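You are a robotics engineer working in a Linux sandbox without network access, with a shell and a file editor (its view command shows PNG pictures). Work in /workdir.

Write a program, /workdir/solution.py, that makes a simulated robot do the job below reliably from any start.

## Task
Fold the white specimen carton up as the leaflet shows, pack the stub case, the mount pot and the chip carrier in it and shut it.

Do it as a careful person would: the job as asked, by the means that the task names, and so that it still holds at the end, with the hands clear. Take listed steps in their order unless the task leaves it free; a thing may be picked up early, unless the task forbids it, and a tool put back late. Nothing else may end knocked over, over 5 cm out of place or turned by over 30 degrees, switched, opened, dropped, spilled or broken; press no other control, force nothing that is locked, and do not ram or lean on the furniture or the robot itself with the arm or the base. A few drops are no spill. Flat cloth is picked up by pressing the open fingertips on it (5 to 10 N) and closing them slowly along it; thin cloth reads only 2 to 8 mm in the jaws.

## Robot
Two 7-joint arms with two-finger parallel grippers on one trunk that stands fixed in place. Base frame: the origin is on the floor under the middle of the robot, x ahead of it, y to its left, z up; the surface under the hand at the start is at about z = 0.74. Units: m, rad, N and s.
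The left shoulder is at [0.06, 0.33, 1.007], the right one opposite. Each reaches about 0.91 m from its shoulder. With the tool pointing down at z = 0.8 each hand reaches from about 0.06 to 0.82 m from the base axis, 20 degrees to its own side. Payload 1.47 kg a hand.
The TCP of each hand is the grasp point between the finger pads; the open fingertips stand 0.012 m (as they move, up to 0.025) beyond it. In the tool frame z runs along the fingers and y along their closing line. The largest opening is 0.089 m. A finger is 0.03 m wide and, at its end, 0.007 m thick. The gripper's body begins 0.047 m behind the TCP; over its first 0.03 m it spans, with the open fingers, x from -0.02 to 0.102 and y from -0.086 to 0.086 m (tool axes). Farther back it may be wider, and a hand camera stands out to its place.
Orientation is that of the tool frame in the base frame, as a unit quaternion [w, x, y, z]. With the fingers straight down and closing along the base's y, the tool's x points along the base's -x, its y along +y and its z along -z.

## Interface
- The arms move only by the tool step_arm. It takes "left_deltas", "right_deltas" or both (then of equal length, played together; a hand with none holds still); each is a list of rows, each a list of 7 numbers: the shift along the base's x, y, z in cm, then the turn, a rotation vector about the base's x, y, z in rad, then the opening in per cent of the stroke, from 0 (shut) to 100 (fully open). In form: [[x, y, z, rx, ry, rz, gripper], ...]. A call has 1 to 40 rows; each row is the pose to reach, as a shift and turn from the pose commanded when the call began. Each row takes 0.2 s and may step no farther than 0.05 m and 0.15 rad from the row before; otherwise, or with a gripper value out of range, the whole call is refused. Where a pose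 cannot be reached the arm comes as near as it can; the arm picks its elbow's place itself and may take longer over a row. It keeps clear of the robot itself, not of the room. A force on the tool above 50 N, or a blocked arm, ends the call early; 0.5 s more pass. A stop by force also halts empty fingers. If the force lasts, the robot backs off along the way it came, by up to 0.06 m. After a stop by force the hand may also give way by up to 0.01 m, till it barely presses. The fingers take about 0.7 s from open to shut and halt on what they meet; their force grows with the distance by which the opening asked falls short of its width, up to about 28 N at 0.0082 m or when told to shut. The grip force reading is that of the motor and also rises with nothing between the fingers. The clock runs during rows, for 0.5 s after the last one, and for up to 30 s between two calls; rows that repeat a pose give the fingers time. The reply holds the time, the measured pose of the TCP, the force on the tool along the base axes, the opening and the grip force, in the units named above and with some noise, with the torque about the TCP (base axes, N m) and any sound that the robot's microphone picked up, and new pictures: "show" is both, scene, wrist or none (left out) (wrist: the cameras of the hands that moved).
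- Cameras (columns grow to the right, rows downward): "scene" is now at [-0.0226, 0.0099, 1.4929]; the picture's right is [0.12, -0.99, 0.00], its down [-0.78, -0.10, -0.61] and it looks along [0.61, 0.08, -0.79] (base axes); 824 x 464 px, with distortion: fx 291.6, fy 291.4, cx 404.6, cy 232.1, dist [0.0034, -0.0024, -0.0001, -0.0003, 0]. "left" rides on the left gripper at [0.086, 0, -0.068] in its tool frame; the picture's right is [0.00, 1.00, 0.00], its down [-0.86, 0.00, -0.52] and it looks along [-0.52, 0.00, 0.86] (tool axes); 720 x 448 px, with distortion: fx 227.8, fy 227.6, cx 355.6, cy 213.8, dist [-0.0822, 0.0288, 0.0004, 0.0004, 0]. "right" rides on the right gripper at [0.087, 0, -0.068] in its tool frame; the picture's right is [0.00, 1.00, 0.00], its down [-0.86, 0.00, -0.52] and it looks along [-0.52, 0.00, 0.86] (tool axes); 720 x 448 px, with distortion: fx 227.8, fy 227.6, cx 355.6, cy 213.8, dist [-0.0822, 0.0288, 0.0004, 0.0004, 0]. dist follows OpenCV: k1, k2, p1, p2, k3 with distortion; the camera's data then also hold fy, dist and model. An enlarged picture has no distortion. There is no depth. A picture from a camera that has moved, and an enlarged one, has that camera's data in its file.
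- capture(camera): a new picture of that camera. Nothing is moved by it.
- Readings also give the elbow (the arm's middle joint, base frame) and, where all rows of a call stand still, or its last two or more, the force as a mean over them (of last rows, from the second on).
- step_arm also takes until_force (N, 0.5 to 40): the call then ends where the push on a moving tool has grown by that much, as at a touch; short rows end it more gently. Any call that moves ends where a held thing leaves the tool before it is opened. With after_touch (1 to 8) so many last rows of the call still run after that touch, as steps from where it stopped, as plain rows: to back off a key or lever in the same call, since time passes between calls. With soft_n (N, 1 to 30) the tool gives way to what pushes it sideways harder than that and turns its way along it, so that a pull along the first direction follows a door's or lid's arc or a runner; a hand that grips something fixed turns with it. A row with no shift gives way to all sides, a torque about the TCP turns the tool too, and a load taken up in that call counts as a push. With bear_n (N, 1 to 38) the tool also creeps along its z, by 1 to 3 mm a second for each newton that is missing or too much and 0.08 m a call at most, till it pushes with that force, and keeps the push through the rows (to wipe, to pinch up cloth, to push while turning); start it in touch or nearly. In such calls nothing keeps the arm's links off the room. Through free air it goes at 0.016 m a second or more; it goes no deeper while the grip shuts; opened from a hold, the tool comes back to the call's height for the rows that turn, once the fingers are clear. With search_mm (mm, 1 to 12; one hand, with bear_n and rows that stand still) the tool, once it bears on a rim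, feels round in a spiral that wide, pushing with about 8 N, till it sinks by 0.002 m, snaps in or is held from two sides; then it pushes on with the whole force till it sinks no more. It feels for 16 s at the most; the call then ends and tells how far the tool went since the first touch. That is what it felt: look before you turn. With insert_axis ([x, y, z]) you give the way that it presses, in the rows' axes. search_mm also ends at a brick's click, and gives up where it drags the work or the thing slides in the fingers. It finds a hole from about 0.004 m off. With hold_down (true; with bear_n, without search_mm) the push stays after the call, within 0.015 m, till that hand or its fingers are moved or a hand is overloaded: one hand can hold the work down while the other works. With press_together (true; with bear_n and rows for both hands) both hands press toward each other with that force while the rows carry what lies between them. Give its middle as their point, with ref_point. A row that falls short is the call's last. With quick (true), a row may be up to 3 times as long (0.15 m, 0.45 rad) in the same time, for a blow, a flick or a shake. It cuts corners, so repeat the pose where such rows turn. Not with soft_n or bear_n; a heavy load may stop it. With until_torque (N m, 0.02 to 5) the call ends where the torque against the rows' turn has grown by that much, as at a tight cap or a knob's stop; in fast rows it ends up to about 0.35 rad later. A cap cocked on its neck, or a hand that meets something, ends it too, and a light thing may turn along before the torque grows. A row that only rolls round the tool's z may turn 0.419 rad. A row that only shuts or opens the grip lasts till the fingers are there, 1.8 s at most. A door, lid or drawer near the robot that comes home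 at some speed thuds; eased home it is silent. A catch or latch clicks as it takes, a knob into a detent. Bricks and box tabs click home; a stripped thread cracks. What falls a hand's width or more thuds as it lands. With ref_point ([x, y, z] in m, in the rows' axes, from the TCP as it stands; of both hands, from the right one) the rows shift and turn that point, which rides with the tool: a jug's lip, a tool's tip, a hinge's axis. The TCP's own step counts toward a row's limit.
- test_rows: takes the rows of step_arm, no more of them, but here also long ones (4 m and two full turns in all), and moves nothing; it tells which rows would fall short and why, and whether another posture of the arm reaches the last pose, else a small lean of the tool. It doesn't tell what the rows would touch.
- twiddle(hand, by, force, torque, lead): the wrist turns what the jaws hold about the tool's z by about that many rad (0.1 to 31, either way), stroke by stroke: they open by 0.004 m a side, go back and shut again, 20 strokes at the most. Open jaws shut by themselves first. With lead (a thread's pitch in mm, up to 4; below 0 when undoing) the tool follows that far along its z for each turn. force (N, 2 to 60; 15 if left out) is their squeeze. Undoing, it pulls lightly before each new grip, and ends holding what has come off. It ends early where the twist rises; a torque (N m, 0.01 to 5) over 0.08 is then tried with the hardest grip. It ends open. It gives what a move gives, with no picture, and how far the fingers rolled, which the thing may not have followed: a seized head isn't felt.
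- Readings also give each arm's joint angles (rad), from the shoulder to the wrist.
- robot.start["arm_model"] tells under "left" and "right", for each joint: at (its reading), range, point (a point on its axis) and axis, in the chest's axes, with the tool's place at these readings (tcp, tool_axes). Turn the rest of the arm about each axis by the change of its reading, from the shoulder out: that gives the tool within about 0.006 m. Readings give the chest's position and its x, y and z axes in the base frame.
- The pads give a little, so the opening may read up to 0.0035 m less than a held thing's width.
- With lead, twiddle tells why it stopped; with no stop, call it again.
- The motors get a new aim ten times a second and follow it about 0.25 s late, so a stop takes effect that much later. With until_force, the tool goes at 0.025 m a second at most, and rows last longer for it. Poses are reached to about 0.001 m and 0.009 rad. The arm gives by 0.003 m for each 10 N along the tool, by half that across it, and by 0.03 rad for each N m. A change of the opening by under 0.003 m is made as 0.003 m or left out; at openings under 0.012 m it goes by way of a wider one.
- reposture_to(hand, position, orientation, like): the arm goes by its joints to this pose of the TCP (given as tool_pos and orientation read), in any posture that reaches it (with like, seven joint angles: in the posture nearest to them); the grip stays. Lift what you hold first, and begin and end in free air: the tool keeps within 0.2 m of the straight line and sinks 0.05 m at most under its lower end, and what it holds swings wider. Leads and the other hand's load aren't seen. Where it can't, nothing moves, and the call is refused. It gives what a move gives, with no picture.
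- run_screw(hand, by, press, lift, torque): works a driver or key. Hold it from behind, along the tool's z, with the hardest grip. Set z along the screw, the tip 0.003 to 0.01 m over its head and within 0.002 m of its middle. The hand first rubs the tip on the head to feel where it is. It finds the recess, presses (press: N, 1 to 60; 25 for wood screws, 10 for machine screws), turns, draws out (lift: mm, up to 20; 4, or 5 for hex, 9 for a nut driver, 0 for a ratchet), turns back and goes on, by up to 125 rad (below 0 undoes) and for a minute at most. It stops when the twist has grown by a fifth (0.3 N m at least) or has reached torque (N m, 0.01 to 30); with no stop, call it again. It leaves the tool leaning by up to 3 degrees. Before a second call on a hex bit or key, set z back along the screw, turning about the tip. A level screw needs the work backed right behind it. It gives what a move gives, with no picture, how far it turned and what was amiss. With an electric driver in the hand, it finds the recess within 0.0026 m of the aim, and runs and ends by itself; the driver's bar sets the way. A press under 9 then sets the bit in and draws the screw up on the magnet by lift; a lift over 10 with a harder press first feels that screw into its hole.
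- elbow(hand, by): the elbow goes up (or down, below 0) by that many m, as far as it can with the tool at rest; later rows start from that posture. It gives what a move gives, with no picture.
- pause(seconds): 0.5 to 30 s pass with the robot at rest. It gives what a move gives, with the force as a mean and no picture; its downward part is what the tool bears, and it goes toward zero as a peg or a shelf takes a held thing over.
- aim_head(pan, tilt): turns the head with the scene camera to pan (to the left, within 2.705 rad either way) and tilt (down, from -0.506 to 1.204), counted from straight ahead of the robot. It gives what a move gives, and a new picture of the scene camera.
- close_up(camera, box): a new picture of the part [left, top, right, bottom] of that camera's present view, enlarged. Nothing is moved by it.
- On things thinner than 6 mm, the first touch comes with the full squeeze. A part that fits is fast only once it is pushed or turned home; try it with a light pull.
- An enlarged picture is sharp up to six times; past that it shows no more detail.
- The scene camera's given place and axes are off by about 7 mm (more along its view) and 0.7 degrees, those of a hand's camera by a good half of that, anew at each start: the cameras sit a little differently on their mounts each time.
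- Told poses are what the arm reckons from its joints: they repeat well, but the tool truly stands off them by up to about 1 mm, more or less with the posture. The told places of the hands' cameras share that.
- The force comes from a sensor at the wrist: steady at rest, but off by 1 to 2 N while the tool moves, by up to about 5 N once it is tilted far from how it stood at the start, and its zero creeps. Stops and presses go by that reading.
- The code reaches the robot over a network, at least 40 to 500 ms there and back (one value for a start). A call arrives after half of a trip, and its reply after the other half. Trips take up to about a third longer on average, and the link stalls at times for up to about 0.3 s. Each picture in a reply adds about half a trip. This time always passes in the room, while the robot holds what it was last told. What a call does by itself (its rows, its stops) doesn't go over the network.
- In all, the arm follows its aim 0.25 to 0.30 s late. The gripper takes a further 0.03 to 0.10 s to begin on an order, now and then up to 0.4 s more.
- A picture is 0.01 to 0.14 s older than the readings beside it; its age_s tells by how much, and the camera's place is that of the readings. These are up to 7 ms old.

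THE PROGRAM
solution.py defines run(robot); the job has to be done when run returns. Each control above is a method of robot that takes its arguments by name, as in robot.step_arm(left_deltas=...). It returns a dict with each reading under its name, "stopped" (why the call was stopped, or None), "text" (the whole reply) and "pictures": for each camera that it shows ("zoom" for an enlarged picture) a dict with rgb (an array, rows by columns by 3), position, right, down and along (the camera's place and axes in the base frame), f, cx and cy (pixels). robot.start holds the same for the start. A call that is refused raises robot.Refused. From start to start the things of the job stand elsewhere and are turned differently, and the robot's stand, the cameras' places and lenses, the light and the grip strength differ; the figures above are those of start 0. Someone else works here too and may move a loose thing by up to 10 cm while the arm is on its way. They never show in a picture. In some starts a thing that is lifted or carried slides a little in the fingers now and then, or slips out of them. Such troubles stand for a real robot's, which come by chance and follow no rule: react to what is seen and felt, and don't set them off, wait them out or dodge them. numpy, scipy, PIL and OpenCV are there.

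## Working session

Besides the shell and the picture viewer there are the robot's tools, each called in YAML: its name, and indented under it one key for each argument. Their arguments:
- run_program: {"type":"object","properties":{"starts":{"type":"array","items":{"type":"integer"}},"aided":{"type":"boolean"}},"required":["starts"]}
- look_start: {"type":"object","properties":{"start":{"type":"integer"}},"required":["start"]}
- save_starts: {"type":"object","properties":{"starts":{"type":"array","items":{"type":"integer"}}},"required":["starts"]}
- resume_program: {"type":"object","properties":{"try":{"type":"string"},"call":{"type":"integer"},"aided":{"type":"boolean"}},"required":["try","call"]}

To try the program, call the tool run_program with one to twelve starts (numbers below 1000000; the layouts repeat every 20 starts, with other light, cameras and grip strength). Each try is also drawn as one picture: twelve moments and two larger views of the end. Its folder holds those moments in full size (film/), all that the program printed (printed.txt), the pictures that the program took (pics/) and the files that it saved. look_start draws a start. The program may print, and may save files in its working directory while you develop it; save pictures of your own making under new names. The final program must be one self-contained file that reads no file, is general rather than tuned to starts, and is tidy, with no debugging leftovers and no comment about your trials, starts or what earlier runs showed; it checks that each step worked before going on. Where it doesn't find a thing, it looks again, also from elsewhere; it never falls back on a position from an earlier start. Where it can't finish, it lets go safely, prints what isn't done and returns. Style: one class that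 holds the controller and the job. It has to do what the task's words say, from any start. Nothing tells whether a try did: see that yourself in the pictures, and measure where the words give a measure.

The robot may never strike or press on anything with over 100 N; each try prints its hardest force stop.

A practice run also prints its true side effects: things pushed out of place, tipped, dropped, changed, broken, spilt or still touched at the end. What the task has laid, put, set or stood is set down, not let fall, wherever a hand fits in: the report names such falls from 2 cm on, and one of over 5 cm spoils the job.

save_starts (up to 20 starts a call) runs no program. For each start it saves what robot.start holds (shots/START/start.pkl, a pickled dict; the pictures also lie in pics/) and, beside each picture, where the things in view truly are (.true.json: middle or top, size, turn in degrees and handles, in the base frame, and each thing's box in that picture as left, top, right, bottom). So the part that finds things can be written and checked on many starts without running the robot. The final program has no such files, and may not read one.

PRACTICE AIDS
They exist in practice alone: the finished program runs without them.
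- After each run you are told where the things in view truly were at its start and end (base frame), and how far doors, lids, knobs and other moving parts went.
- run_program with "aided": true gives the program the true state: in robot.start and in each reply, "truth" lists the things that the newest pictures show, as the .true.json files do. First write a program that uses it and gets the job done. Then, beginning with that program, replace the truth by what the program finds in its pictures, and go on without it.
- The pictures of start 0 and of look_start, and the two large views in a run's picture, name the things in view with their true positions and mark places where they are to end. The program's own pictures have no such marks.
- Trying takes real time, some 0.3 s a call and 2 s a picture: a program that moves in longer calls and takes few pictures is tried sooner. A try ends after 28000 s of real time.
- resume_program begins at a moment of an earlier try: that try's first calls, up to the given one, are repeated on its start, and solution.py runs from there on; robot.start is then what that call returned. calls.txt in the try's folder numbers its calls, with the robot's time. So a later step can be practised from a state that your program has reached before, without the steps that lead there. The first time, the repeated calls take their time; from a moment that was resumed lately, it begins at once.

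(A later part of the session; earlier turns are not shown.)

```bash
cd /workdir; ls; ls dev; cat dev/lib.py
```

```text
__pycache__
dev
pics
runs
shots
solution.py
start0
e1.py
e10.py
e11.py
e12.py
e13.py
e14.py
e15.py
e2.py
e3.py
e4.py
e5.py
e6.py
e7.py
e8.py
e9.py
kin.py
lib.py
mk.sh
mont.py
prim.py
import numpy as np, json, pickle
from scipy.spatial.transform import Rotation as Rot
np.set_printoptions(precision=4, suppress=True, linewidth=200)
TZ=0.740
def unit(v):
    v=np.asarray(v,float); return v/np.linalg.norm(v)
def q2R(q): return Rot.from_quat([q[1],q[2],q[3],q[0]]).as_matrix()
def rv(v): return Rot.from_rotvec(np.asarray(v,float)).as_matrix()
def Rz(a): return rv([0,0,np.radians(a)])
def Rx(a): return rv([np.radians(a),0,0])
def Ry(a): return rv([0,np.radians(a),0])
DOWN=np.diag([-1.,1,-1])
def frame(z,x):
    z=unit(z); x=np.asarray(x,float); x=unit(x-z*(x@z)); return np.column_stack([x,np.cross(z,x),z])
class Kin:
    def __init__(s,m,chest):
        s.at=np.array(m['at']); s.rng=np.array(m['range']); s.pt=np.array(m['point'])+chest
        s.ax=np.array([unit(a) for a in m['axis']]); s.tcp=np.array(m['tcp'])+chest
        s.R0=Rot.from_matrix(np.array(m['tool_axes']).T).as_matrix()
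        s.K=[np.array([[0,-a[2],a[1]],[a[2],0,-a[0]],[-a[1],a[0],0]]) for a in s.ax]; s.K2=[k@k for k in s.K]
    def fk(s,q):
        R=np.eye(3); t=np.zeros(3); P=np.zeros((7,3)); A=np.zeros((7,3)); d=q-s.at
        for i in range(7):
            P[i]=R@s.pt[i]+t; A[i]=R@s.ax[i]
            Ri=np.eye(3)+np.sin(d[i])*s.K[i]+(1-np.cos(d[i]))*s.K2[i]
            t=R@(s.pt[i]-Ri@s.pt[i])+t; R=R@Ri
        p=R@s.tcp+t
        return p,R@s.R0,np.vstack([np.cross(A,p-P).T,A.T]),P
    def ik(s,p,R,q,n=30,ref=None):
        q=np.array(q,float); lo,hi=s.rng.T
        for k in range(n):
            p0,R0,J,P=s.fk(q)
            e=np.r_[p-p0,0.3*Rot.from_matrix(R@R0.T).as_rotvec()]; J=J*np.array([1,1,1,.3,.3,.3])[:,None]
            err=np.linalg.norm(e)
            if err<2e-4 and k>1: break
            Jp=J.T@np.linalg.inv(J@J.T+1e-4*np.eye(6))
            g=np.clip(lo+0.4-q,0,None)-np.clip(q-hi+0.4,0,None)
            if ref is not None: g=g+0.3*(ref-q)
            dq=Jp@e+(np.eye(7)-Jp@J)@g*0.3
            q=np.clip(q+dq*min(1,0.3/(np.abs(dq).max()+1e-9)),lo+0.03,hi-0.03)
        return q,err
    def margin(s,q): return np.minimum(q-s.rng[:,0],s.rng[:,1]-q)
class B:
    def __init__(s,robot):
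        s.robot=robot; s.r=robot.start; s.T={}
        s.p={};s.R={};s.g={}
        for h in('left','right'):
            s.sync(h); s.g[h]=min(100,s.r[h+'_grip_width']/0.089*100)
        s.take(s.r)
        s.kin={h:Kin(s.r['arm_model'][h],np.array(s.r['chest position'])) for h in('left','right')}
    def take(s,r):
        if 'left_tool_pos' in r: s.r=r
        for t in r.get('truth') or []: s.T[t['name'].replace('white specimen carton ','')]=t
        return r
    def sync(s,h):
        s.p[h]=np.array(s.r[h+'_tool_pos']); s.R[h]=q2R(s.r[h+'_orientation'])
    def setc(s):
        c=s.T['white specimen carton']; s.C=np.array([c['centre'][0],c['centre'][1],TZ]); s.CR=Rz(c['yaw'])
    def W(s,p): return s.C+s.CR@np.asarray(p,float)
    def L(s,p): return s.CR.T@(np.asarray(p,float)-s.C)
    def interp(s,h,way,step,rstep):
        out=[];p,R,g=s.p[h],s.R[h],s.g[h]
        for w in way:
            p1=p if w[0] is None else np.asarray(w[0],float); R1=R if w[1] is None else w[1]; g1=g if len(w)<3 or w[2] is None else w[2]
            d=Rot.from_matrix(R1@R.T).as_rotvec()
            n=max(1,int(np.ceil(max(np.linalg.norm(p1-p)/step,np.linalg.norm(d)/rstep)-1e-9)))
            for i in range(1,n+1): out.append((p+(p1-p)*i/n,rv(d*i/n)@R,g+(g1-g)*i/n))
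            p,R,g=p1,R1,g1
        return out
    def go(s,left=None,right=None,step=0.04,rstep=0.13,**kw):
        P={h:s.interp(h,w,step,rstep) for h,w in(('left',left),('right',right)) if w}
        n=max(len(v) for v in P.values())
        for v in P.values(): v+= [v[-1]]*(n-len(v))
        i=0
        while i<n:
            a={}
            for h,v in P.items():
                a[h+'_deltas']=[[*map(float,(p-s.p[h])*100),*map(float,Rot.from_matrix(R@s.R[h].T).as_rotvec()),float(np.clip(g,0,100))] for p,R,g in v[i:i+40]]
            r=s.take(s.robot.step_arm(**a,**kw))
            for x in s.extra(r):
                if 'click' in x or 'thud' in x or 'sound' in x: print('  SOUND',x[:100])
            for h,v in P.items(): s.p[h],s.R[h],s.g[h]=v[i:i+40][-1]
            if r['stopped'] or 'bear_n' in kw or 'soft_n' in kw:
                for h in P: s.sync(h)
                if r['stopped'] and 'left the tool' in r['stopped']:
                    i+=max(0,int(r['stopped'].split('row ')[1].split()[0])-1); print('(cont)',end=''); continue
                if r['stopped']: print('  stopped:',r['stopped'][:75]) if 'changed by as much' not in r['stopped'] else 0; break
            elif 'out of reach' in r['text']: raise RuntimeError('reach '+str(s.extra(r)))
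            i+=40
        return r
    def st(s,h,tag=''):
        r=s.r; print(tag,h,'t%.1f'%r['time'],'p',np.round(s.L(r[h+'_tool_pos'])*1000,1),'F',np.round(s.CR.T@np.array(r[h+'_ft_force']),1),'w',r[h+'_grip_width'],r[h+'_finger_force'])
    def ang(s,tag=''):
        c=s.T['white specimen carton']
        print(tag,'|',c['centre'],c['yaw'],c.get('tilt'),' '.join('%s=%g'%(''.join(w[0] for w in n.split()) if ' ' in n else n,t['now']) for n,t in s.T.items() if 'now' in t))
    def proj(s,pic,P):
        d=np.atleast_2d(P)-np.array(pic['position']); z=d@np.array(pic['along'])
        return np.column_stack([d@np.array(pic['right'])/z*pic['f']+pic['cx'],d@np.array(pic['down'])/z*pic['f']+pic['cy']])
    def zoom(s,P,half=60,cam='scene'):
        pic=s.take(s.robot.capture(camera=cam))['pictures'][cam] if (cam!='scene' or not hasattr(s,'sc')) else s.sc
        if cam=='scene': s.sc=pic
        u,v=s.proj(pic,P)[0]; H,Wd=pic['rgb'].shape[:2]
        hv=half*H/Wd
        u=np.clip(u,half,Wd-half); v=np.clip(v,hv,H-hv)
        return s.take(s.robot.close_up(camera=cam,box=[int(u-half),int(v-hv),int(u+half),int(v+hv)]))
    def tp(s,tip,R,L=0.025):
        """tip (carton frame, mm) and R (carton frame) -> world TCP pose"""
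        Rw=s.CR@R; return s.W(np.array(tip)/1000.)-Rw[:,2]*L,Rw
    def tip(s,h,L=0.025):
        return s.L(np.array(s.r[h+'_tool_pos'])+q2R(s.r[h+'_orientation'])[:,2]*L)*1000
    def sh(s,h,tag=''):
        r=s.r; print(tag,h[0],'t%.1f'%r['time'],'tip',np.round(s.tip(h),1),'F',np.round(s.CR.T@np.array(r[h+'_ft_force']),1),'w',r[h+'_grip_width'],end=' ')
    def a(s,*names):
        c=s.T['white specimen carton']
        A={(''.join(w[0] for w in n.split()) if ' ' in n else n):t['now'] for n,t in s.T.items() if 'now' in t}
        print('|',np.round(s.L(c['centre'])*1000),c['yaw'],c.get('tilt'),' '.join('%s=%g'%(n,A[n]) for n in (names or A) if n in A))
    def extra(s,r):
        return [l for l in r['text'].split('\n') if ':' not in l[:22] and 'joints allow' not in l and 'still pressing' not in l or 'sound' in l or 'hear' in l]
    def q(s,h): return np.array(s.r[h+'_joint angles'])
    def swing(s,h,p,R,g=None):
        """waypoints to (p,R) turning about z whichever way the wrist allows"""
        p0,R0=s.p[h],s.R[h]; best=None
        def split(R):
            z=R[:,2]; ax=np.cross([0,0,-1],z); n=np.linalg.norm(ax)
            tilt=ax/n*np.arctan2(n,-z[2]) if n>1e-9 else np.zeros(3)
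            x=rv(-tilt)@R[:,0]; return tilt,np.arctan2(x[1],x[0])
        t0,a0=split(R0); t1,a1=split(R); d=(a1-a0+np.pi)%(2*np.pi)-np.pi
        for dd in (d,d-np.sign(d)*2*np.pi):
            n=int(max(2,np.ceil(max(abs(dd)/0.125,np.linalg.norm(t1-t0)/0.1,np.linalg.norm(p-p0)/0.04,np.hypot(dd,np.linalg.norm(t1-t0))/0.125))))
            way=[];q=s.q(h);bad=0
            for u in np.arange(1,n+1)/n:
                a=a0+dd*u; Ru=rv(t0+(t1-t0)*u)@frame([0,0,-1],[np.cos(a),np.sin(a),0])
                way.append((p0+(p-p0)*u,Ru,g)); q,e=s.kin[h].ik(way[-1][0],Ru,q,6); bad=max(bad,e)
            sc=100*max(0,bad-0.002)+max(0,0.5-s.kin[h].margin(q)[6])*10+abs(dd)*0.1
            if best is None or sc<best[0]: best=(sc,way)
        return best[1]
```

```bash
cd /workdir; cat dev/prim.py; echo ------; cat dev/e14.py; echo ------; cat dev/e15.py; cat dev/mk.sh; cat dev/mont.py
```

```text
def tool(cam,lean=(0,0)):
    return rv(np.radians([-lean[1],lean[0],0]))@frame([0,0,-1],[cam[0],cam[1],0])
PX,MX,PY,MY=(1,0),(-1,0),(0,1),(0,-1)
def v3(a,z=0): return np.array([a[0],a[1],z],float)
def Lw(w): return 0.025-0.012*(w/89.)**2
UP=np.array([0,0,1.])
OTH={'left':'right','right':'left'}; SG={'left':1,'right':-1}; CAM={'left':MY,'right':PY}
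def fl(v): return [float(x) for x in v]
class J(B):
    comp={}
    def setc(s):
        c=s.T['white specimen carton']; yaw=np.radians(c['yaw'])
        K={'front wall':(0,-81.7),'back wall':(0,81.7),'left side':(-81.5,0),'right side':(81.5,0)}
        A=[(0,0)];Q=[c['centre'][:2]]
        fresh={t['name'].replace('white specimen carton ','') for t in s.r.get('truth') or []}
        for n,k in K.items():
            if n in fresh: A.append(k);Q.append(s.T[n]['pivot'][:2])
        A=np.array(A)/1000;Q=np.array(Q)
        if len(A)>2:
            a=A-A.mean(0);q=Q-Q.mean(0); y2=np.arctan2((a[:,0]*q[:,1]-a[:,1]*q[:,0]).sum(),(a*q).sum())
            yaw=np.clip(y2,yaw-0.0087,yaw+0.0087)
        s.CR=Rz(np.degrees(yaw)); s.C=v3(Q.mean(0)-s.CR[:2,:2]@A.mean(0),TZ)
    def F(s,h): return s.CR.T@np.array(s.r[h+'_ft_force'])
    def mv(s,h,way,**kw): return s.go(**{h:way},**kw)
    def P(s,tip,R,w=0):
        p,Rw=s.tp(tip,R,Lw(w)); return p,Rw,w/0.89
    def clear(s,h,dz=0.055):
        p=s.p[h]-s.comp.pop(h,np.zeros(3))+[0,0,0.016]
        s.mv(h,[(p,None),(p+[0,0,0.02],None),(p+[0,0,dz],None)],step=0.008); s.sync(h)
    def over(s,h,xy,R,w=0,z=100):
        p=s.p[h].copy(); p[2]=max(p[2],TZ+z/1000+0.025); p0=s.p[h]; s.p[h]=p
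        way=s.swing(h,*s.P(v3(xy,z),R,w)); s.p[h]=p0
        return [(p,None,None)]+way
    def hold(s,h,xy,R,w=0,n=30,bias=(0,0),z=3):
        s.mv(h,[s.P(v3(xy,z+12),R,w)]); f0=s.F(h)
        s.mv(h,[s.P(v3(xy,z-6),R,w)],until_force=2)
        kw=dict(bear_n=n,hold_down=True,insert_axis=[0,0,-1])
        s.mv(h,[(None,None)]*4,**kw); f=s.F(h)-f0; print('  hold',f.round(1),end=' ')
        d=s.CR@v3(f[:2]+np.array(bias))/1500
        s.comp[h]=d; s.mv(h,[(s.p[h]+d,None)]+[(None,None)]*2,step=0.002,**kw); print((s.F(h)-f0).round(1),end=' '); s.a('x'); s.setc()
    def lift(s,h,H,u,r,R,top=50,N=14,name=''):
        H=v3(H);u=v3(u)
        P=lambda a,z:s.P(H+u*(a+6)+UP*z,R)
        def now():
            t=s.tip(h)-H; f=s.F(h)-f0; return np.array([t@u-6,t[2]]),np.array([f@u,f[2]])
        s.mv(h,[P(r+4,8)]); f0=s.F(h)
        s.mv(h,[P(r+4,-2)],until_force=2); z0=now()[0][1]
        zc=z0-2.5 if z0>-1.5 else -2
        s.mv(h,[P(r+4,zc),P(r-2,zc)],step=0.0025)
        kw=dict(bear_n=N,insert_axis=fl(-s.CR@u))
        s.mv(h,[(None,None)]*3,**kw)
        p,f=now(); print('  lift',name,'z0 %.1f'%z0,p.round(1),f.round(1),end=' ')
        s.mv(h,[(s.p[h]+(UP*np.sin(t)-s.CR@u*(1-np.cos(t)))*r/1000,None) for t in np.radians(np.linspace(0,top,21)[1:])],**kw)
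        p,f=now(); print(p.round(1),f.round(1),end=' '); s.a(name)
        s.mv(h,[(s.p[h]+s.CR@u*0.03,None)],step=0.01); s.sync(h)
    def bend(s,h,H,u,r,R,a0,a1,name='',back=True):
        H=v3(H);u=v3(u)
        P=lambda a,z:s.P(H+u*a+UP*z,R)
        def at(t):
            a=np.radians(t); rho=np.interp(t,[90,135],[r-20,r-9])
            z=max(2,r*np.sin(a)-19) if t<=90 else 1.5+rho*np.sin(a)-1.5*np.cos(a)
            rr=np.linspace(0,r,200); x=rr*np.cos(a)+1.5*np.sin(a); hh=1.5+rr*np.sin(a)-1.5*np.cos(a)-z
            if t>135: return rho*np.cos(a)+6,z
            return np.max(np.where(hh>=0,x+np.interp(hh,[0,8.9,9,42,50,58],[6,6,13,13,19,33]),-99)),z
        s.mv(h,[P(r+17,25),P(r+17,2.5)]+[P(*at(t)) for t in np.r_[np.arange(a0,a1,6),a1,a1]],step=0.01)
        s.sh(h,'  bend'); s.a(name)
        if back:
            if back>1: s.take(s.robot.pause(seconds=back)); s.sh(h,'  held'); s.a(name)
            s.mv(h,[P(*at(t)) for t in np.arange(a1,60,-12)]+[P(at(70)[0]+10,60)],step=0.02); print('   rest',end=''); s.a(name)
    def pair(s,far,Y,hx,r,names,a1,back=(1,1)):
        for i,sx in enumerate((1,-1)):
            h=far if sx>0 else OTH[far]; o=OTH[h]; Ro=tool(CAM[o],(0,25*SG[o])); hold=(-sx*(hx-32),Y)
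            s.park(h); s.travel(o,hold,Ro); s.travel(h,(sx*(hx+r+10),Y),tool(CAM[h]))
            s.hold(o,hold,Ro,bias=(sx*4,0))
            s.lift(h,(sx*hx,Y),(sx,0),r,tool(CAM[h]),name=names[i])
            s.bend(h,(sx*hx,Y),(sx,0),r,tool(CAM[h]),18,a1,name=names[i],back=back[i])
            s.clear(o); s.setc()
    def natural(s,h,p,R):
        k=s.kin[h]; az=np.arctan2(p[1]-k.pt[0][1],p[0]-k.pt[0][0])*k.ax[0][2]; best=None
        for q7 in(-2,0,2):
            q=np.array([az,.4,0,1.6,0,1.2,q7])
            for i in range(4):
                ref=q.copy(); ref[2]=0; ref[2]-=2*q[2]; q,e=k.ik(p,R,q,12,ref)
            q,e=k.ik(p,R,q,12)
            sc=e*1000+0.1*abs(q[6])+abs(q[2])*.1
            if best is None or sc<best[0]: best=(sc,q,e)
        return best[1],best[2]
    def travel(s,h,xy,R,w=0,z=110):
        p,Rw,g=s.P(v3(xy,z),R,w)
        u=s.p[h].copy(); u[2]=max(u[2],TZ+0.135)
        if u[2]>s.p[h][2]+0.002: s.mv(h,[(u,None)])
        q,e=s.natural(h,p,Rw); t0=s.r['time']
        if e>0.002: print('  ik',h,e,q.round(2))
        Q=Rot.from_matrix(Rw).as_quat()
        r=s.take(s.robot.reposture_to(hand=h,position=fl(p),orientation=fl(Q[[3,0,1,2]]),like=fl(q))); s.sync(h)
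        if np.abs(s.q(h)-q).max()>0.1 or r['stopped']: print('  posture',h,q.round(2),s.q(h).round(2),r['stopped'])
        if np.linalg.norm(s.p[h]-p)>0.002: print('  travel off',(s.p[h]-p).round(4))
        else: s.p[h],s.R[h]=p,Rw
        if abs(g-s.g[h])>1: s.mv(h,[(None,None,g)])
    def park(s,*hs):
        for h in hs or('left','right'): s.travel(h,(-20,SG[h]*260),tool(CAM[h]),s.g[h]*.89,160)
    def ear(s,h,sx,sy,wend=8,z=10):
        R=tool(CAM[h])
        G=lambda a,y,b,z=z:s.P([sx*(a+b)/2,sy*y,z],R,b-a)
        nm=('l' if sx<0 else 'r'); e_=nm+('fe' if sy<0 else 'be')
        s.travel(h,(sx*127,sy*124),R)
        s.mv(h,[G(127,124,127),G(105,124,119),G(85,122,116),G(68,113,116)],step=0.012); s.sh(h,'  ear'); s.a(nm+'s',e_)
        s.mv(h,[G(58,100,116),G(54,85,116),G(54,65,116),G(58,50,116)],step=0.012); s.sh(h,'  ear'); s.a(nm+'s',e_)
        s.mv(h,[G(min(a,85-wend),y,c) for a,y,c in((63,47,113),(68,45,110),(72,45,104),(76,45,98),(77,45,91),(85,45,85))]+[(None,None)]*3); s.sh(h,'  pinch'); print(s.r[h+'_finger_force'],end=''); s.a(nm+'s',e_)
        s.mv(h,[G(min(72,85-wend),45,90),G(min(66,85-wend),45,96),G(58,47,102),G(54,52,108),G(50,62,114),G(50,80,114),G(50,96,114),G(50,96,114,85)],step=0.012); print('   rest',end='');s.a(nm+'s',e_)
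    def ears(s):
        for h,sy,Yh in(('right',-1,200),('left',1,-160)):
            o=OTH[h]
            s.park(h); s.travel(o,(0,Yh),tool(CAM[o]),89)
            s.hold(o,(0,Yh),tool(CAM[o]),89,n=20)
            for sx in(1,-1): s.ear(h,sx,sy,8 if sy>0 else 26)
            s.clear(o); s.park(o); s.setc()
    def G(s,y,z,w=0,lam=0):
        """inner pad tip at (y,z), opening w, leaning outward by lam"""
        a=np.radians(lam); return s.P([0,y-w/2*np.cos(a),z-w/2*np.sin(a)],tool(PX,(0,-lam)),w)
    def rep(s,tag,h='right'): s.sh(h,tag); print(s.r[h+'_finger_force'],end=''); s.a('fw','wt','iw','ls','rs','lfe','rfe'); [print(x) for x in s.extra(s.r)]
    def front1(s):
        Rl=tool(PX,(0,25)); h='right'; G=s.G
        s.travel('left',(0,45),Rl); s.hold('left',(0,45),Rl,n=30,bias=(0,-2))
        s.travel(h,(0,-192),tool(PX))
        s.lift(h,(0,-130),(0,-1),51,tool(PX),top=58,N=14,name='wt')
        s.mv(h,[G(-200,20),G(-200,2.5),G(-190,2.5),G(-184,10),G(-175,20),G(-164,28)],step=0.005); s.rep('A1')
        s.mv(h,[G(-154,36),G(-141,47),G(-126,58),G(-106,66,0,8),G(-86,68,0,15),G(-70,66,0,20),G(-60,62,0,20)],step=0.006); s.rep('B60')
    def front2(s):
        h='right'; G=s.G; Rl=tool(PY,(0,6))
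        s.clear('left'); s.setc()
        s.mv('left',s.over('left',(0,77),Rl,89,85)); s.rep('free')
        E=lambda x,z:s.P([0,77,z],Rl,min(89,2*(x-6)))
        s.mv('left',[E(51,57)]); f0=s.F('left')
        s.mv('left',[E(81.5+42*np.cos(a)-44.5*np.sin(a),1+42*np.sin(a)+44.5*np.cos(a)) for a in np.radians(np.r_[np.arange(72,92.1,2),92,92])]); s.rep('ears','left'); print('   ',(s.F('left')-f0).round(1),end=''); s.a('lbe','rbe')
        s.zoom(s.W([0,0.03,0.03]),50)
        s.mv(h,[G(-52,57,0,15),G(-47,50,0,10),G(-46,44,0,5),G(-46,50,0,0)],step=0.004); s.rep('B90')
        s.mv(h,[G(-46,51,w,0) for w in range(6,61,6)]+[G(-46,50,60,l) for l in range(0,31,5)]+[G(-45,50,55,32),G(-45,49,50,32)]); s.rep('tilted')
        def S(phi):
            a=np.radians(phi); lam=np.interp(phi,[95,120,150,175],[32,25,12,3]); rho=np.interp(phi,[95,150],[31,36])
            y=-75.5+rho*np.sin(a)-1.5*np.cos(a); z=50+rho*np.cos(a)+1.5*np.sin(a)
            return G(y,z,(y+84)/np.cos(np.radians(lam)),lam)
        s.mv(h,[S(p) for p in range(95,121,5)]); s.rep('120')
        s.mv(h,[S(p) for p in range(125,151,5)]); s.rep('150')
        s.mv('left',[E(41,48),E(50,56),E(50,90)],step=0.005); s.park('left')
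        s.mv(h,[S(p) for p in range(155,181,5)]+[(None,None)]*3); s.rep('180')
        s.mv(h,[G(-75,14,7)]+[(None,None)]*3); s.rep('pinch')
        s.mv(h,[G(-68,14,20),G(-60,14,36),G(-60,90,36)],step=0.02); s.rep('open')
------
def run(robot):
    b=J(robot); b.setc()
    b.pair('right',0,81.5,49,('rs','ls'),146); b.ears(); b.front1(); b.front2()
    b.park('right'); b.a(); b.zoom(b.W([0,0,0.02]),60)
------
def run(robot):
    b=J(robot); b.setc(); h='right'; G=b.G; b.g['right']=28.5/.89
    b.mv('left',[(b.p['left']+[0,0,0.005],None,78),(b.p['left']+[0,0,0.012],None,95),(b.p['left']+[0,0,0.05],None,95)],step=0.005)
    Rl=tool(PX,(0,28)); b.mv('left',b.over('left',(0,90),Rl,0,85)+[b.P([0,25,60],Rl)]); b.hold('left',(0,25),Rl,n=35); b.rep('held')
    b.mv(h,[G(-56,12,28,3),G(-58,7,26,2),G(-61,6,23,1)],step=0.003); b.rep('low')
    for y,z in((-64,7),(-67,9),(-70,11),(-73,13),(-74.5,14)):
        b.mv(h,[G(y,z,y+84,0),(None,None)]); b.rep('%d'%y)
    b.mv(h,[G(-74.5,8,9.5),(None,None)],step=0.002); b.rep('down')
    b.mv(h,[G(-71,8,16),G(-68,8,22),(None,None),(None,None)]); b.rep('loose')
    b.mv(h,[G(-55,8,40),G(-40,30,60),G(-40,90,60)],step=0.01); b.rep('open')
    b.clear('left'); b.park(); b.a(); b.zoom(b.W([0,0,0.02]),60)
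#!/bin/bash
cd /workdir/dev; cat lib.py "$@" > ../solution.py; python3 -m py_compile ../solution.py
import sys,glob
from PIL import Image,ImageDraw
def mont(fs,out,cols=2,w=800):
    ims=[Image.open(f).convert('RGB') for f in fs]
    h=int(w*0.58)
    rows=(len(ims)+cols-1)//cols
    W=Image.new('RGB',(cols*w,rows*h))
    for i,(f,im) in enumerate(zip(fs,ims)):
        k=min(w/im.width,h/im.height); im=im.resize((int(im.width*k),int(im.height*k)),Image.LANCZOS)
        ImageDraw.Draw(im).text((4,4),'/'.join(f.split('/')[-3::2]),fill=(255,255,0))
        W.paste(im,((i%cols)*w,(i//cols)*h))
    W.save(out)
if __name__=='__main__':
    cols=int(sys.argv[1]); w=int(sys.argv[2]); mont(sys.argv[3:],'/tmp/m.png',cols,w)
```

resume_program:
  try: "025_start0"
  call: 111
  aided: true

```text
start 0: the program ran to its end; ended at 327 s after 23 calls; force stops 0; side effects: none; picture: runs/026_start0/film.png
truly, at the start (base frame, m): white specimen carton middle [0.503, -0.01, 0.741], turned 0.0 degrees; stub case middle [0.767, 0.145, 0.75], turned -102.0 degrees; white specimen carton inside top [0.503, -0.008, 0.743], turned 0.0 degrees; mount pot middle [0.737, -0.027, 0.75], turned -111.0 degrees; chip carrier middle [0.727, -0.148, 0.749], turned 54.0 degrees; white specimen carton inner wall middle [0.503, -0.17, 0.741], turned to 0.0 degrees (shut 90.0, open 0.0); white specimen carton wall top middle [0.503, -0.143, 0.741], turned to 0.0 degrees (shut 90.0, open 0.0); white specimen carton front wall middle [0.503, -0.116, 0.741], turned to -0.0 degrees (shut 90.0, open 0.0); white specimen carton left front ear middle [0.398, -0.117, 0.741], turned to -0.0 degrees (shut 90.0, open 0.0); white specimen carton right front ear middle [0.609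, -0.117, 0.741], turned to -0.0 degrees (shut 90.0, open 0.0); white specimen carton left side middle [0.397, -0.01, 0.741], turned to -0.0 degrees (shut 90.0, open 0.0); white specimen carton right side middle [0.609, -0.01, 0.741], turned to -0.0 degrees (shut 90.0, open 0.0); white specimen carton left lid wing middle [0.407, 0.199, 0.741], turned to 0.0 degrees (shut 90.0, open 0.0); white specimen carton lid middle [0.503, 0.196, 0.741], turned to 0.0 degrees (shut 90.0, open 0.0); white specimen carton left back ear middle [0.398, 0.095, 0.741], turned to 0.0 degrees (shut 90.0, open 0.0); white specimen carton lid flap middle [0.503, 0.292, 0.741], turned to -0.0 degrees (shut 90.0, open 0.0)
truly, at the end (base frame, m): white specimen carton middle [0.507, -0.013, 0.741], turned -1.0 degrees; stub case middle [0.767, 0.145, 0.75], turned -102.0 degrees; white specimen carton inside top [0.507, -0.011, 0.743], turned -1.0 degrees; mount pot middle [0.737, -0.027, 0.75], turned -111.0 degrees; chip carrier middle [0.727, -0.148, 0.749], turned 54.0 degrees; white specimen carton lid flap middle [0.511, 0.29, 0.742], turned to 0.0 degrees (shut 90.0, open 0.0); white specimen carton lid middle [0.509, 0.194, 0.741], turned to -0.0 degrees (shut 90.0, open 0.0); white specimen carton left lid wing middle [0.414, 0.198, 0.742], turned to 0.0 degrees (shut 90.0, open 0.0); white specimen carton right lid wing middle [0.605, 0.195, 0.742], turned to 0.0 degrees (shut 90.0, open 0.0); white specimen carton wall top middle [0.506, -0.091, 0.79], turned to 76.5 degrees (shut 90.0, open 0.0); white specimen carton front wall middle [0.506, -0.094, 0.766], turned to 89.6 degrees (shut 90.0, open 0.0); white specimen carton back wall middle [0.508, 0.093, 0.742], turned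 to 0.0 degrees (shut 90.0, open 0.0); white specimen carton left front ear middle [0.453, -0.09, 0.766], turned to 89.6 degrees (shut 90.0, open 0.0); white specimen carton inner wall middle [0.506, -0.087, 0.767], turned to 102.4 degrees (shut 90.0, open 0.0); white specimen carton left back ear middle [0.453, 0.064, 0.766], turned to 94.2 degrees (shut 90.0, open 0.0); white specimen carton right front ear middle [0.559, -0.092, 0.766], turned to 89.6 degrees (shut 90.0, open 0.0)
truly, parts that move: white specimen carton inner wall turns from 90 (shut) to 0 (open) degrees: 0 at the start, 0 to 107.7 on the way, 102.4 at the end; white specimen carton wall top turns from 90 (shut) to 0 (open) degrees: 0 at the start, -0.1 to 92.6 on the way, 76.5 at the end; white specimen carton front wall turns from 90 (shut) to 0 (open) degrees: -0 at the start, -3.7 to 90.3 on the way, 89.6 at the end; white specimen carton left front ear turns from 90 (shut) to 0 (open) degrees: -0 at the start, -8.1 to 155.1 on the way, 89.6 at the end; white specimen carton right front ear turns from 90 (shut) to 0 (open) degrees: -0 at the start, -2.1 to 156.4 on the way, 89.6 at the end; white specimen carton left side turns from 90 (shut) to 0 (open) degrees: -0 at the start, -0 to 138.9 on the way, 88.6 at the end; white specimen carton right side turns from 90 (shut) to 0 (open) degrees: -0 at the start, -0 to 135.6 on the way, 88.6 at the end; white specimen carton left lid wing turns from 90 (shut) to 0 (open) degrees: 0 at the start, 0 to 0 on the way, 0 at the end
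  hold [-14.    8.   34.5] [ 0.6 -1.8 35.3] | [ 0. -2.  1.] -1.0 0 
held r t296.8 tip [  1.2 -67.9  15.2] F [ 2.7 -1.7 -0.3] w 0.0293 2.8| [-0. -0.  1.] -1.0 0 fw=87.7 wt=83 iw=66.3 ls=88.9 rs=88.9 lfe=89.4 rfe=89.4
low r t299.2 tip [ -0.7 -70.9   6.4] F [0.2 2.5 2.5] w 0.023 0.9| [-0. -0.  1.] -1.0 0 fw=88.7 wt=88.2 iw=74.5 ls=89 rs=89 lfe=89.6 rfe=89.6
-64 r t300.6 tip [ -0.7 -71.3   6.6] F [2.4 5.9 0. ] w 0.0226 5.5| [-0. -0.  1.] -1.0 0 fw=88.6 wt=86.5 iw=77 ls=88.9 rs=88.9 lfe=89.5 rfe=89.5
-67 r t301.9 tip [ -0.9 -73.    7.1] F [ 3.1  5.  -2.2] w 0.0187 7.3| [-0. -0.  1.] -1.0 0 fw=88.7 wt=78.6 iw=89.2 ls=88.4 rs=88.4 lfe=89.5 rfe=89.5
-70 r t303.2 tip [ -0.9 -74.5   7.4] F [ 4.   5.5 -5. ] w 0.016 6.1| [-0. -0.  1.] -1.0 0 fw=89.1 wt=73.6 iw=97.8 ls=88.3 rs=88.3 lfe=89.5 rfe=89.5
-73 r t304.5 tip [ -1.8 -76.2   9.5] F [ 2.   5.  -5.2] w 0.0125 4.3| [-0. -0.  1.] -1.0 0 fw=89.6 wt=69.9 iw=106.1 ls=88.2 rs=88.2 lfe=89.8 rfe=89.8
(cont)-74 r t307.7 tip [ -2.1 -78.1  12.3] F [-1.1  2.8 -1.7] w 0.0101 1.9| [-0. -0.  1.] -1.0 0 fw=89.8 wt=72.7 iw=107.5 ls=88.4 rs=88.4 lfe=89.6 rfe=89.6
down r t309.4 tip [ -0.3 -78.1   9. ] F [-0.8  2.9  2.1] w 0.0101 1.2| [-0. -0.  1.] -1.0 0 fw=89.8 wt=75.4 iw=104.9 ls=88.6 rs=88.6 lfe=89.6 rfe=89.6
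loose r t311.5 tip [  0.1 -79.1   7.5] F [ 0.  -0.2  0.1] w 0.0218 0.1| [-0. -0.  1.] -1.0 0 fw=89.6 wt=76.5 iw=102.4 ls=88.6 rs=88.6 lfe=89.6 rfe=89.6
open r t314.3 tip [ -0.1 -70.4  84.6] F [-0.2 -0.2 -0.1] w 0.0597 0.0| [-0. -0.  1.] -1.0 0 fw=89.6 wt=76.5 iw=102.4 ls=88.6 rs=88.6 lfe=89.6 rfe=89.6
  posture right [ 0.15 -0.08 -0.02  2.27 -0.    0.95 -1.43] [ 0.28 -0.08 -0.15  2.27 -0.01  0.94 -1.42] None
| [-0. -0.  1.] -1.0 0 wt=76.5 iw=102.4 fw=89.6 rfe=89.6 lfe=89.6 rbe=95 lbe=94.2 bw=0 rs=88.6 ls=88.6 lid=-0 lf=0 llw=0 rlw=0
```

```bash
cd /workdir
ls runs/026_start0 runs/026_start0/pics; tail -30 runs/026_start0/calls.txt | cut -c1-200
```

```text
runs/026_start0:
calls.txt
film
film.png
pics
printed.txt
solution.py

runs/026_start0/pics:
169_scene.json
169_scene.png
170_zoom.json
170_zoom.png
105 268.1 s step_arm
106 268.5 s capture
107 269.0 s close_up
108 272.1 s step_arm
109 276.9 s step_arm
110 279.6 s step_arm
111 282.2 s step_arm
112 285.3 s step_arm
113 289.6 s step_arm
114 290.9 s step_arm
115 292.6 s step_arm
116 294.3 s step_arm
117 296.8 s step_arm
118 299.2 s step_arm
119 300.6 s step_arm
120 301.9 s step_arm
121 303.2 s step_arm
122 304.5 s step_arm
123 306.6 s step_arm
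124 307.7 s step_arm
125 309.4 s step_arm
126 311.5 s step_arm
127 314.3 s step_arm
128 317.4 s step_arm
129 318.6 s step_arm
130 321.3 s reposture_to
131 322.4 s step_arm
132 325.6 s reposture_to
133 326.0 s capture
134 326.5 s close_up
```

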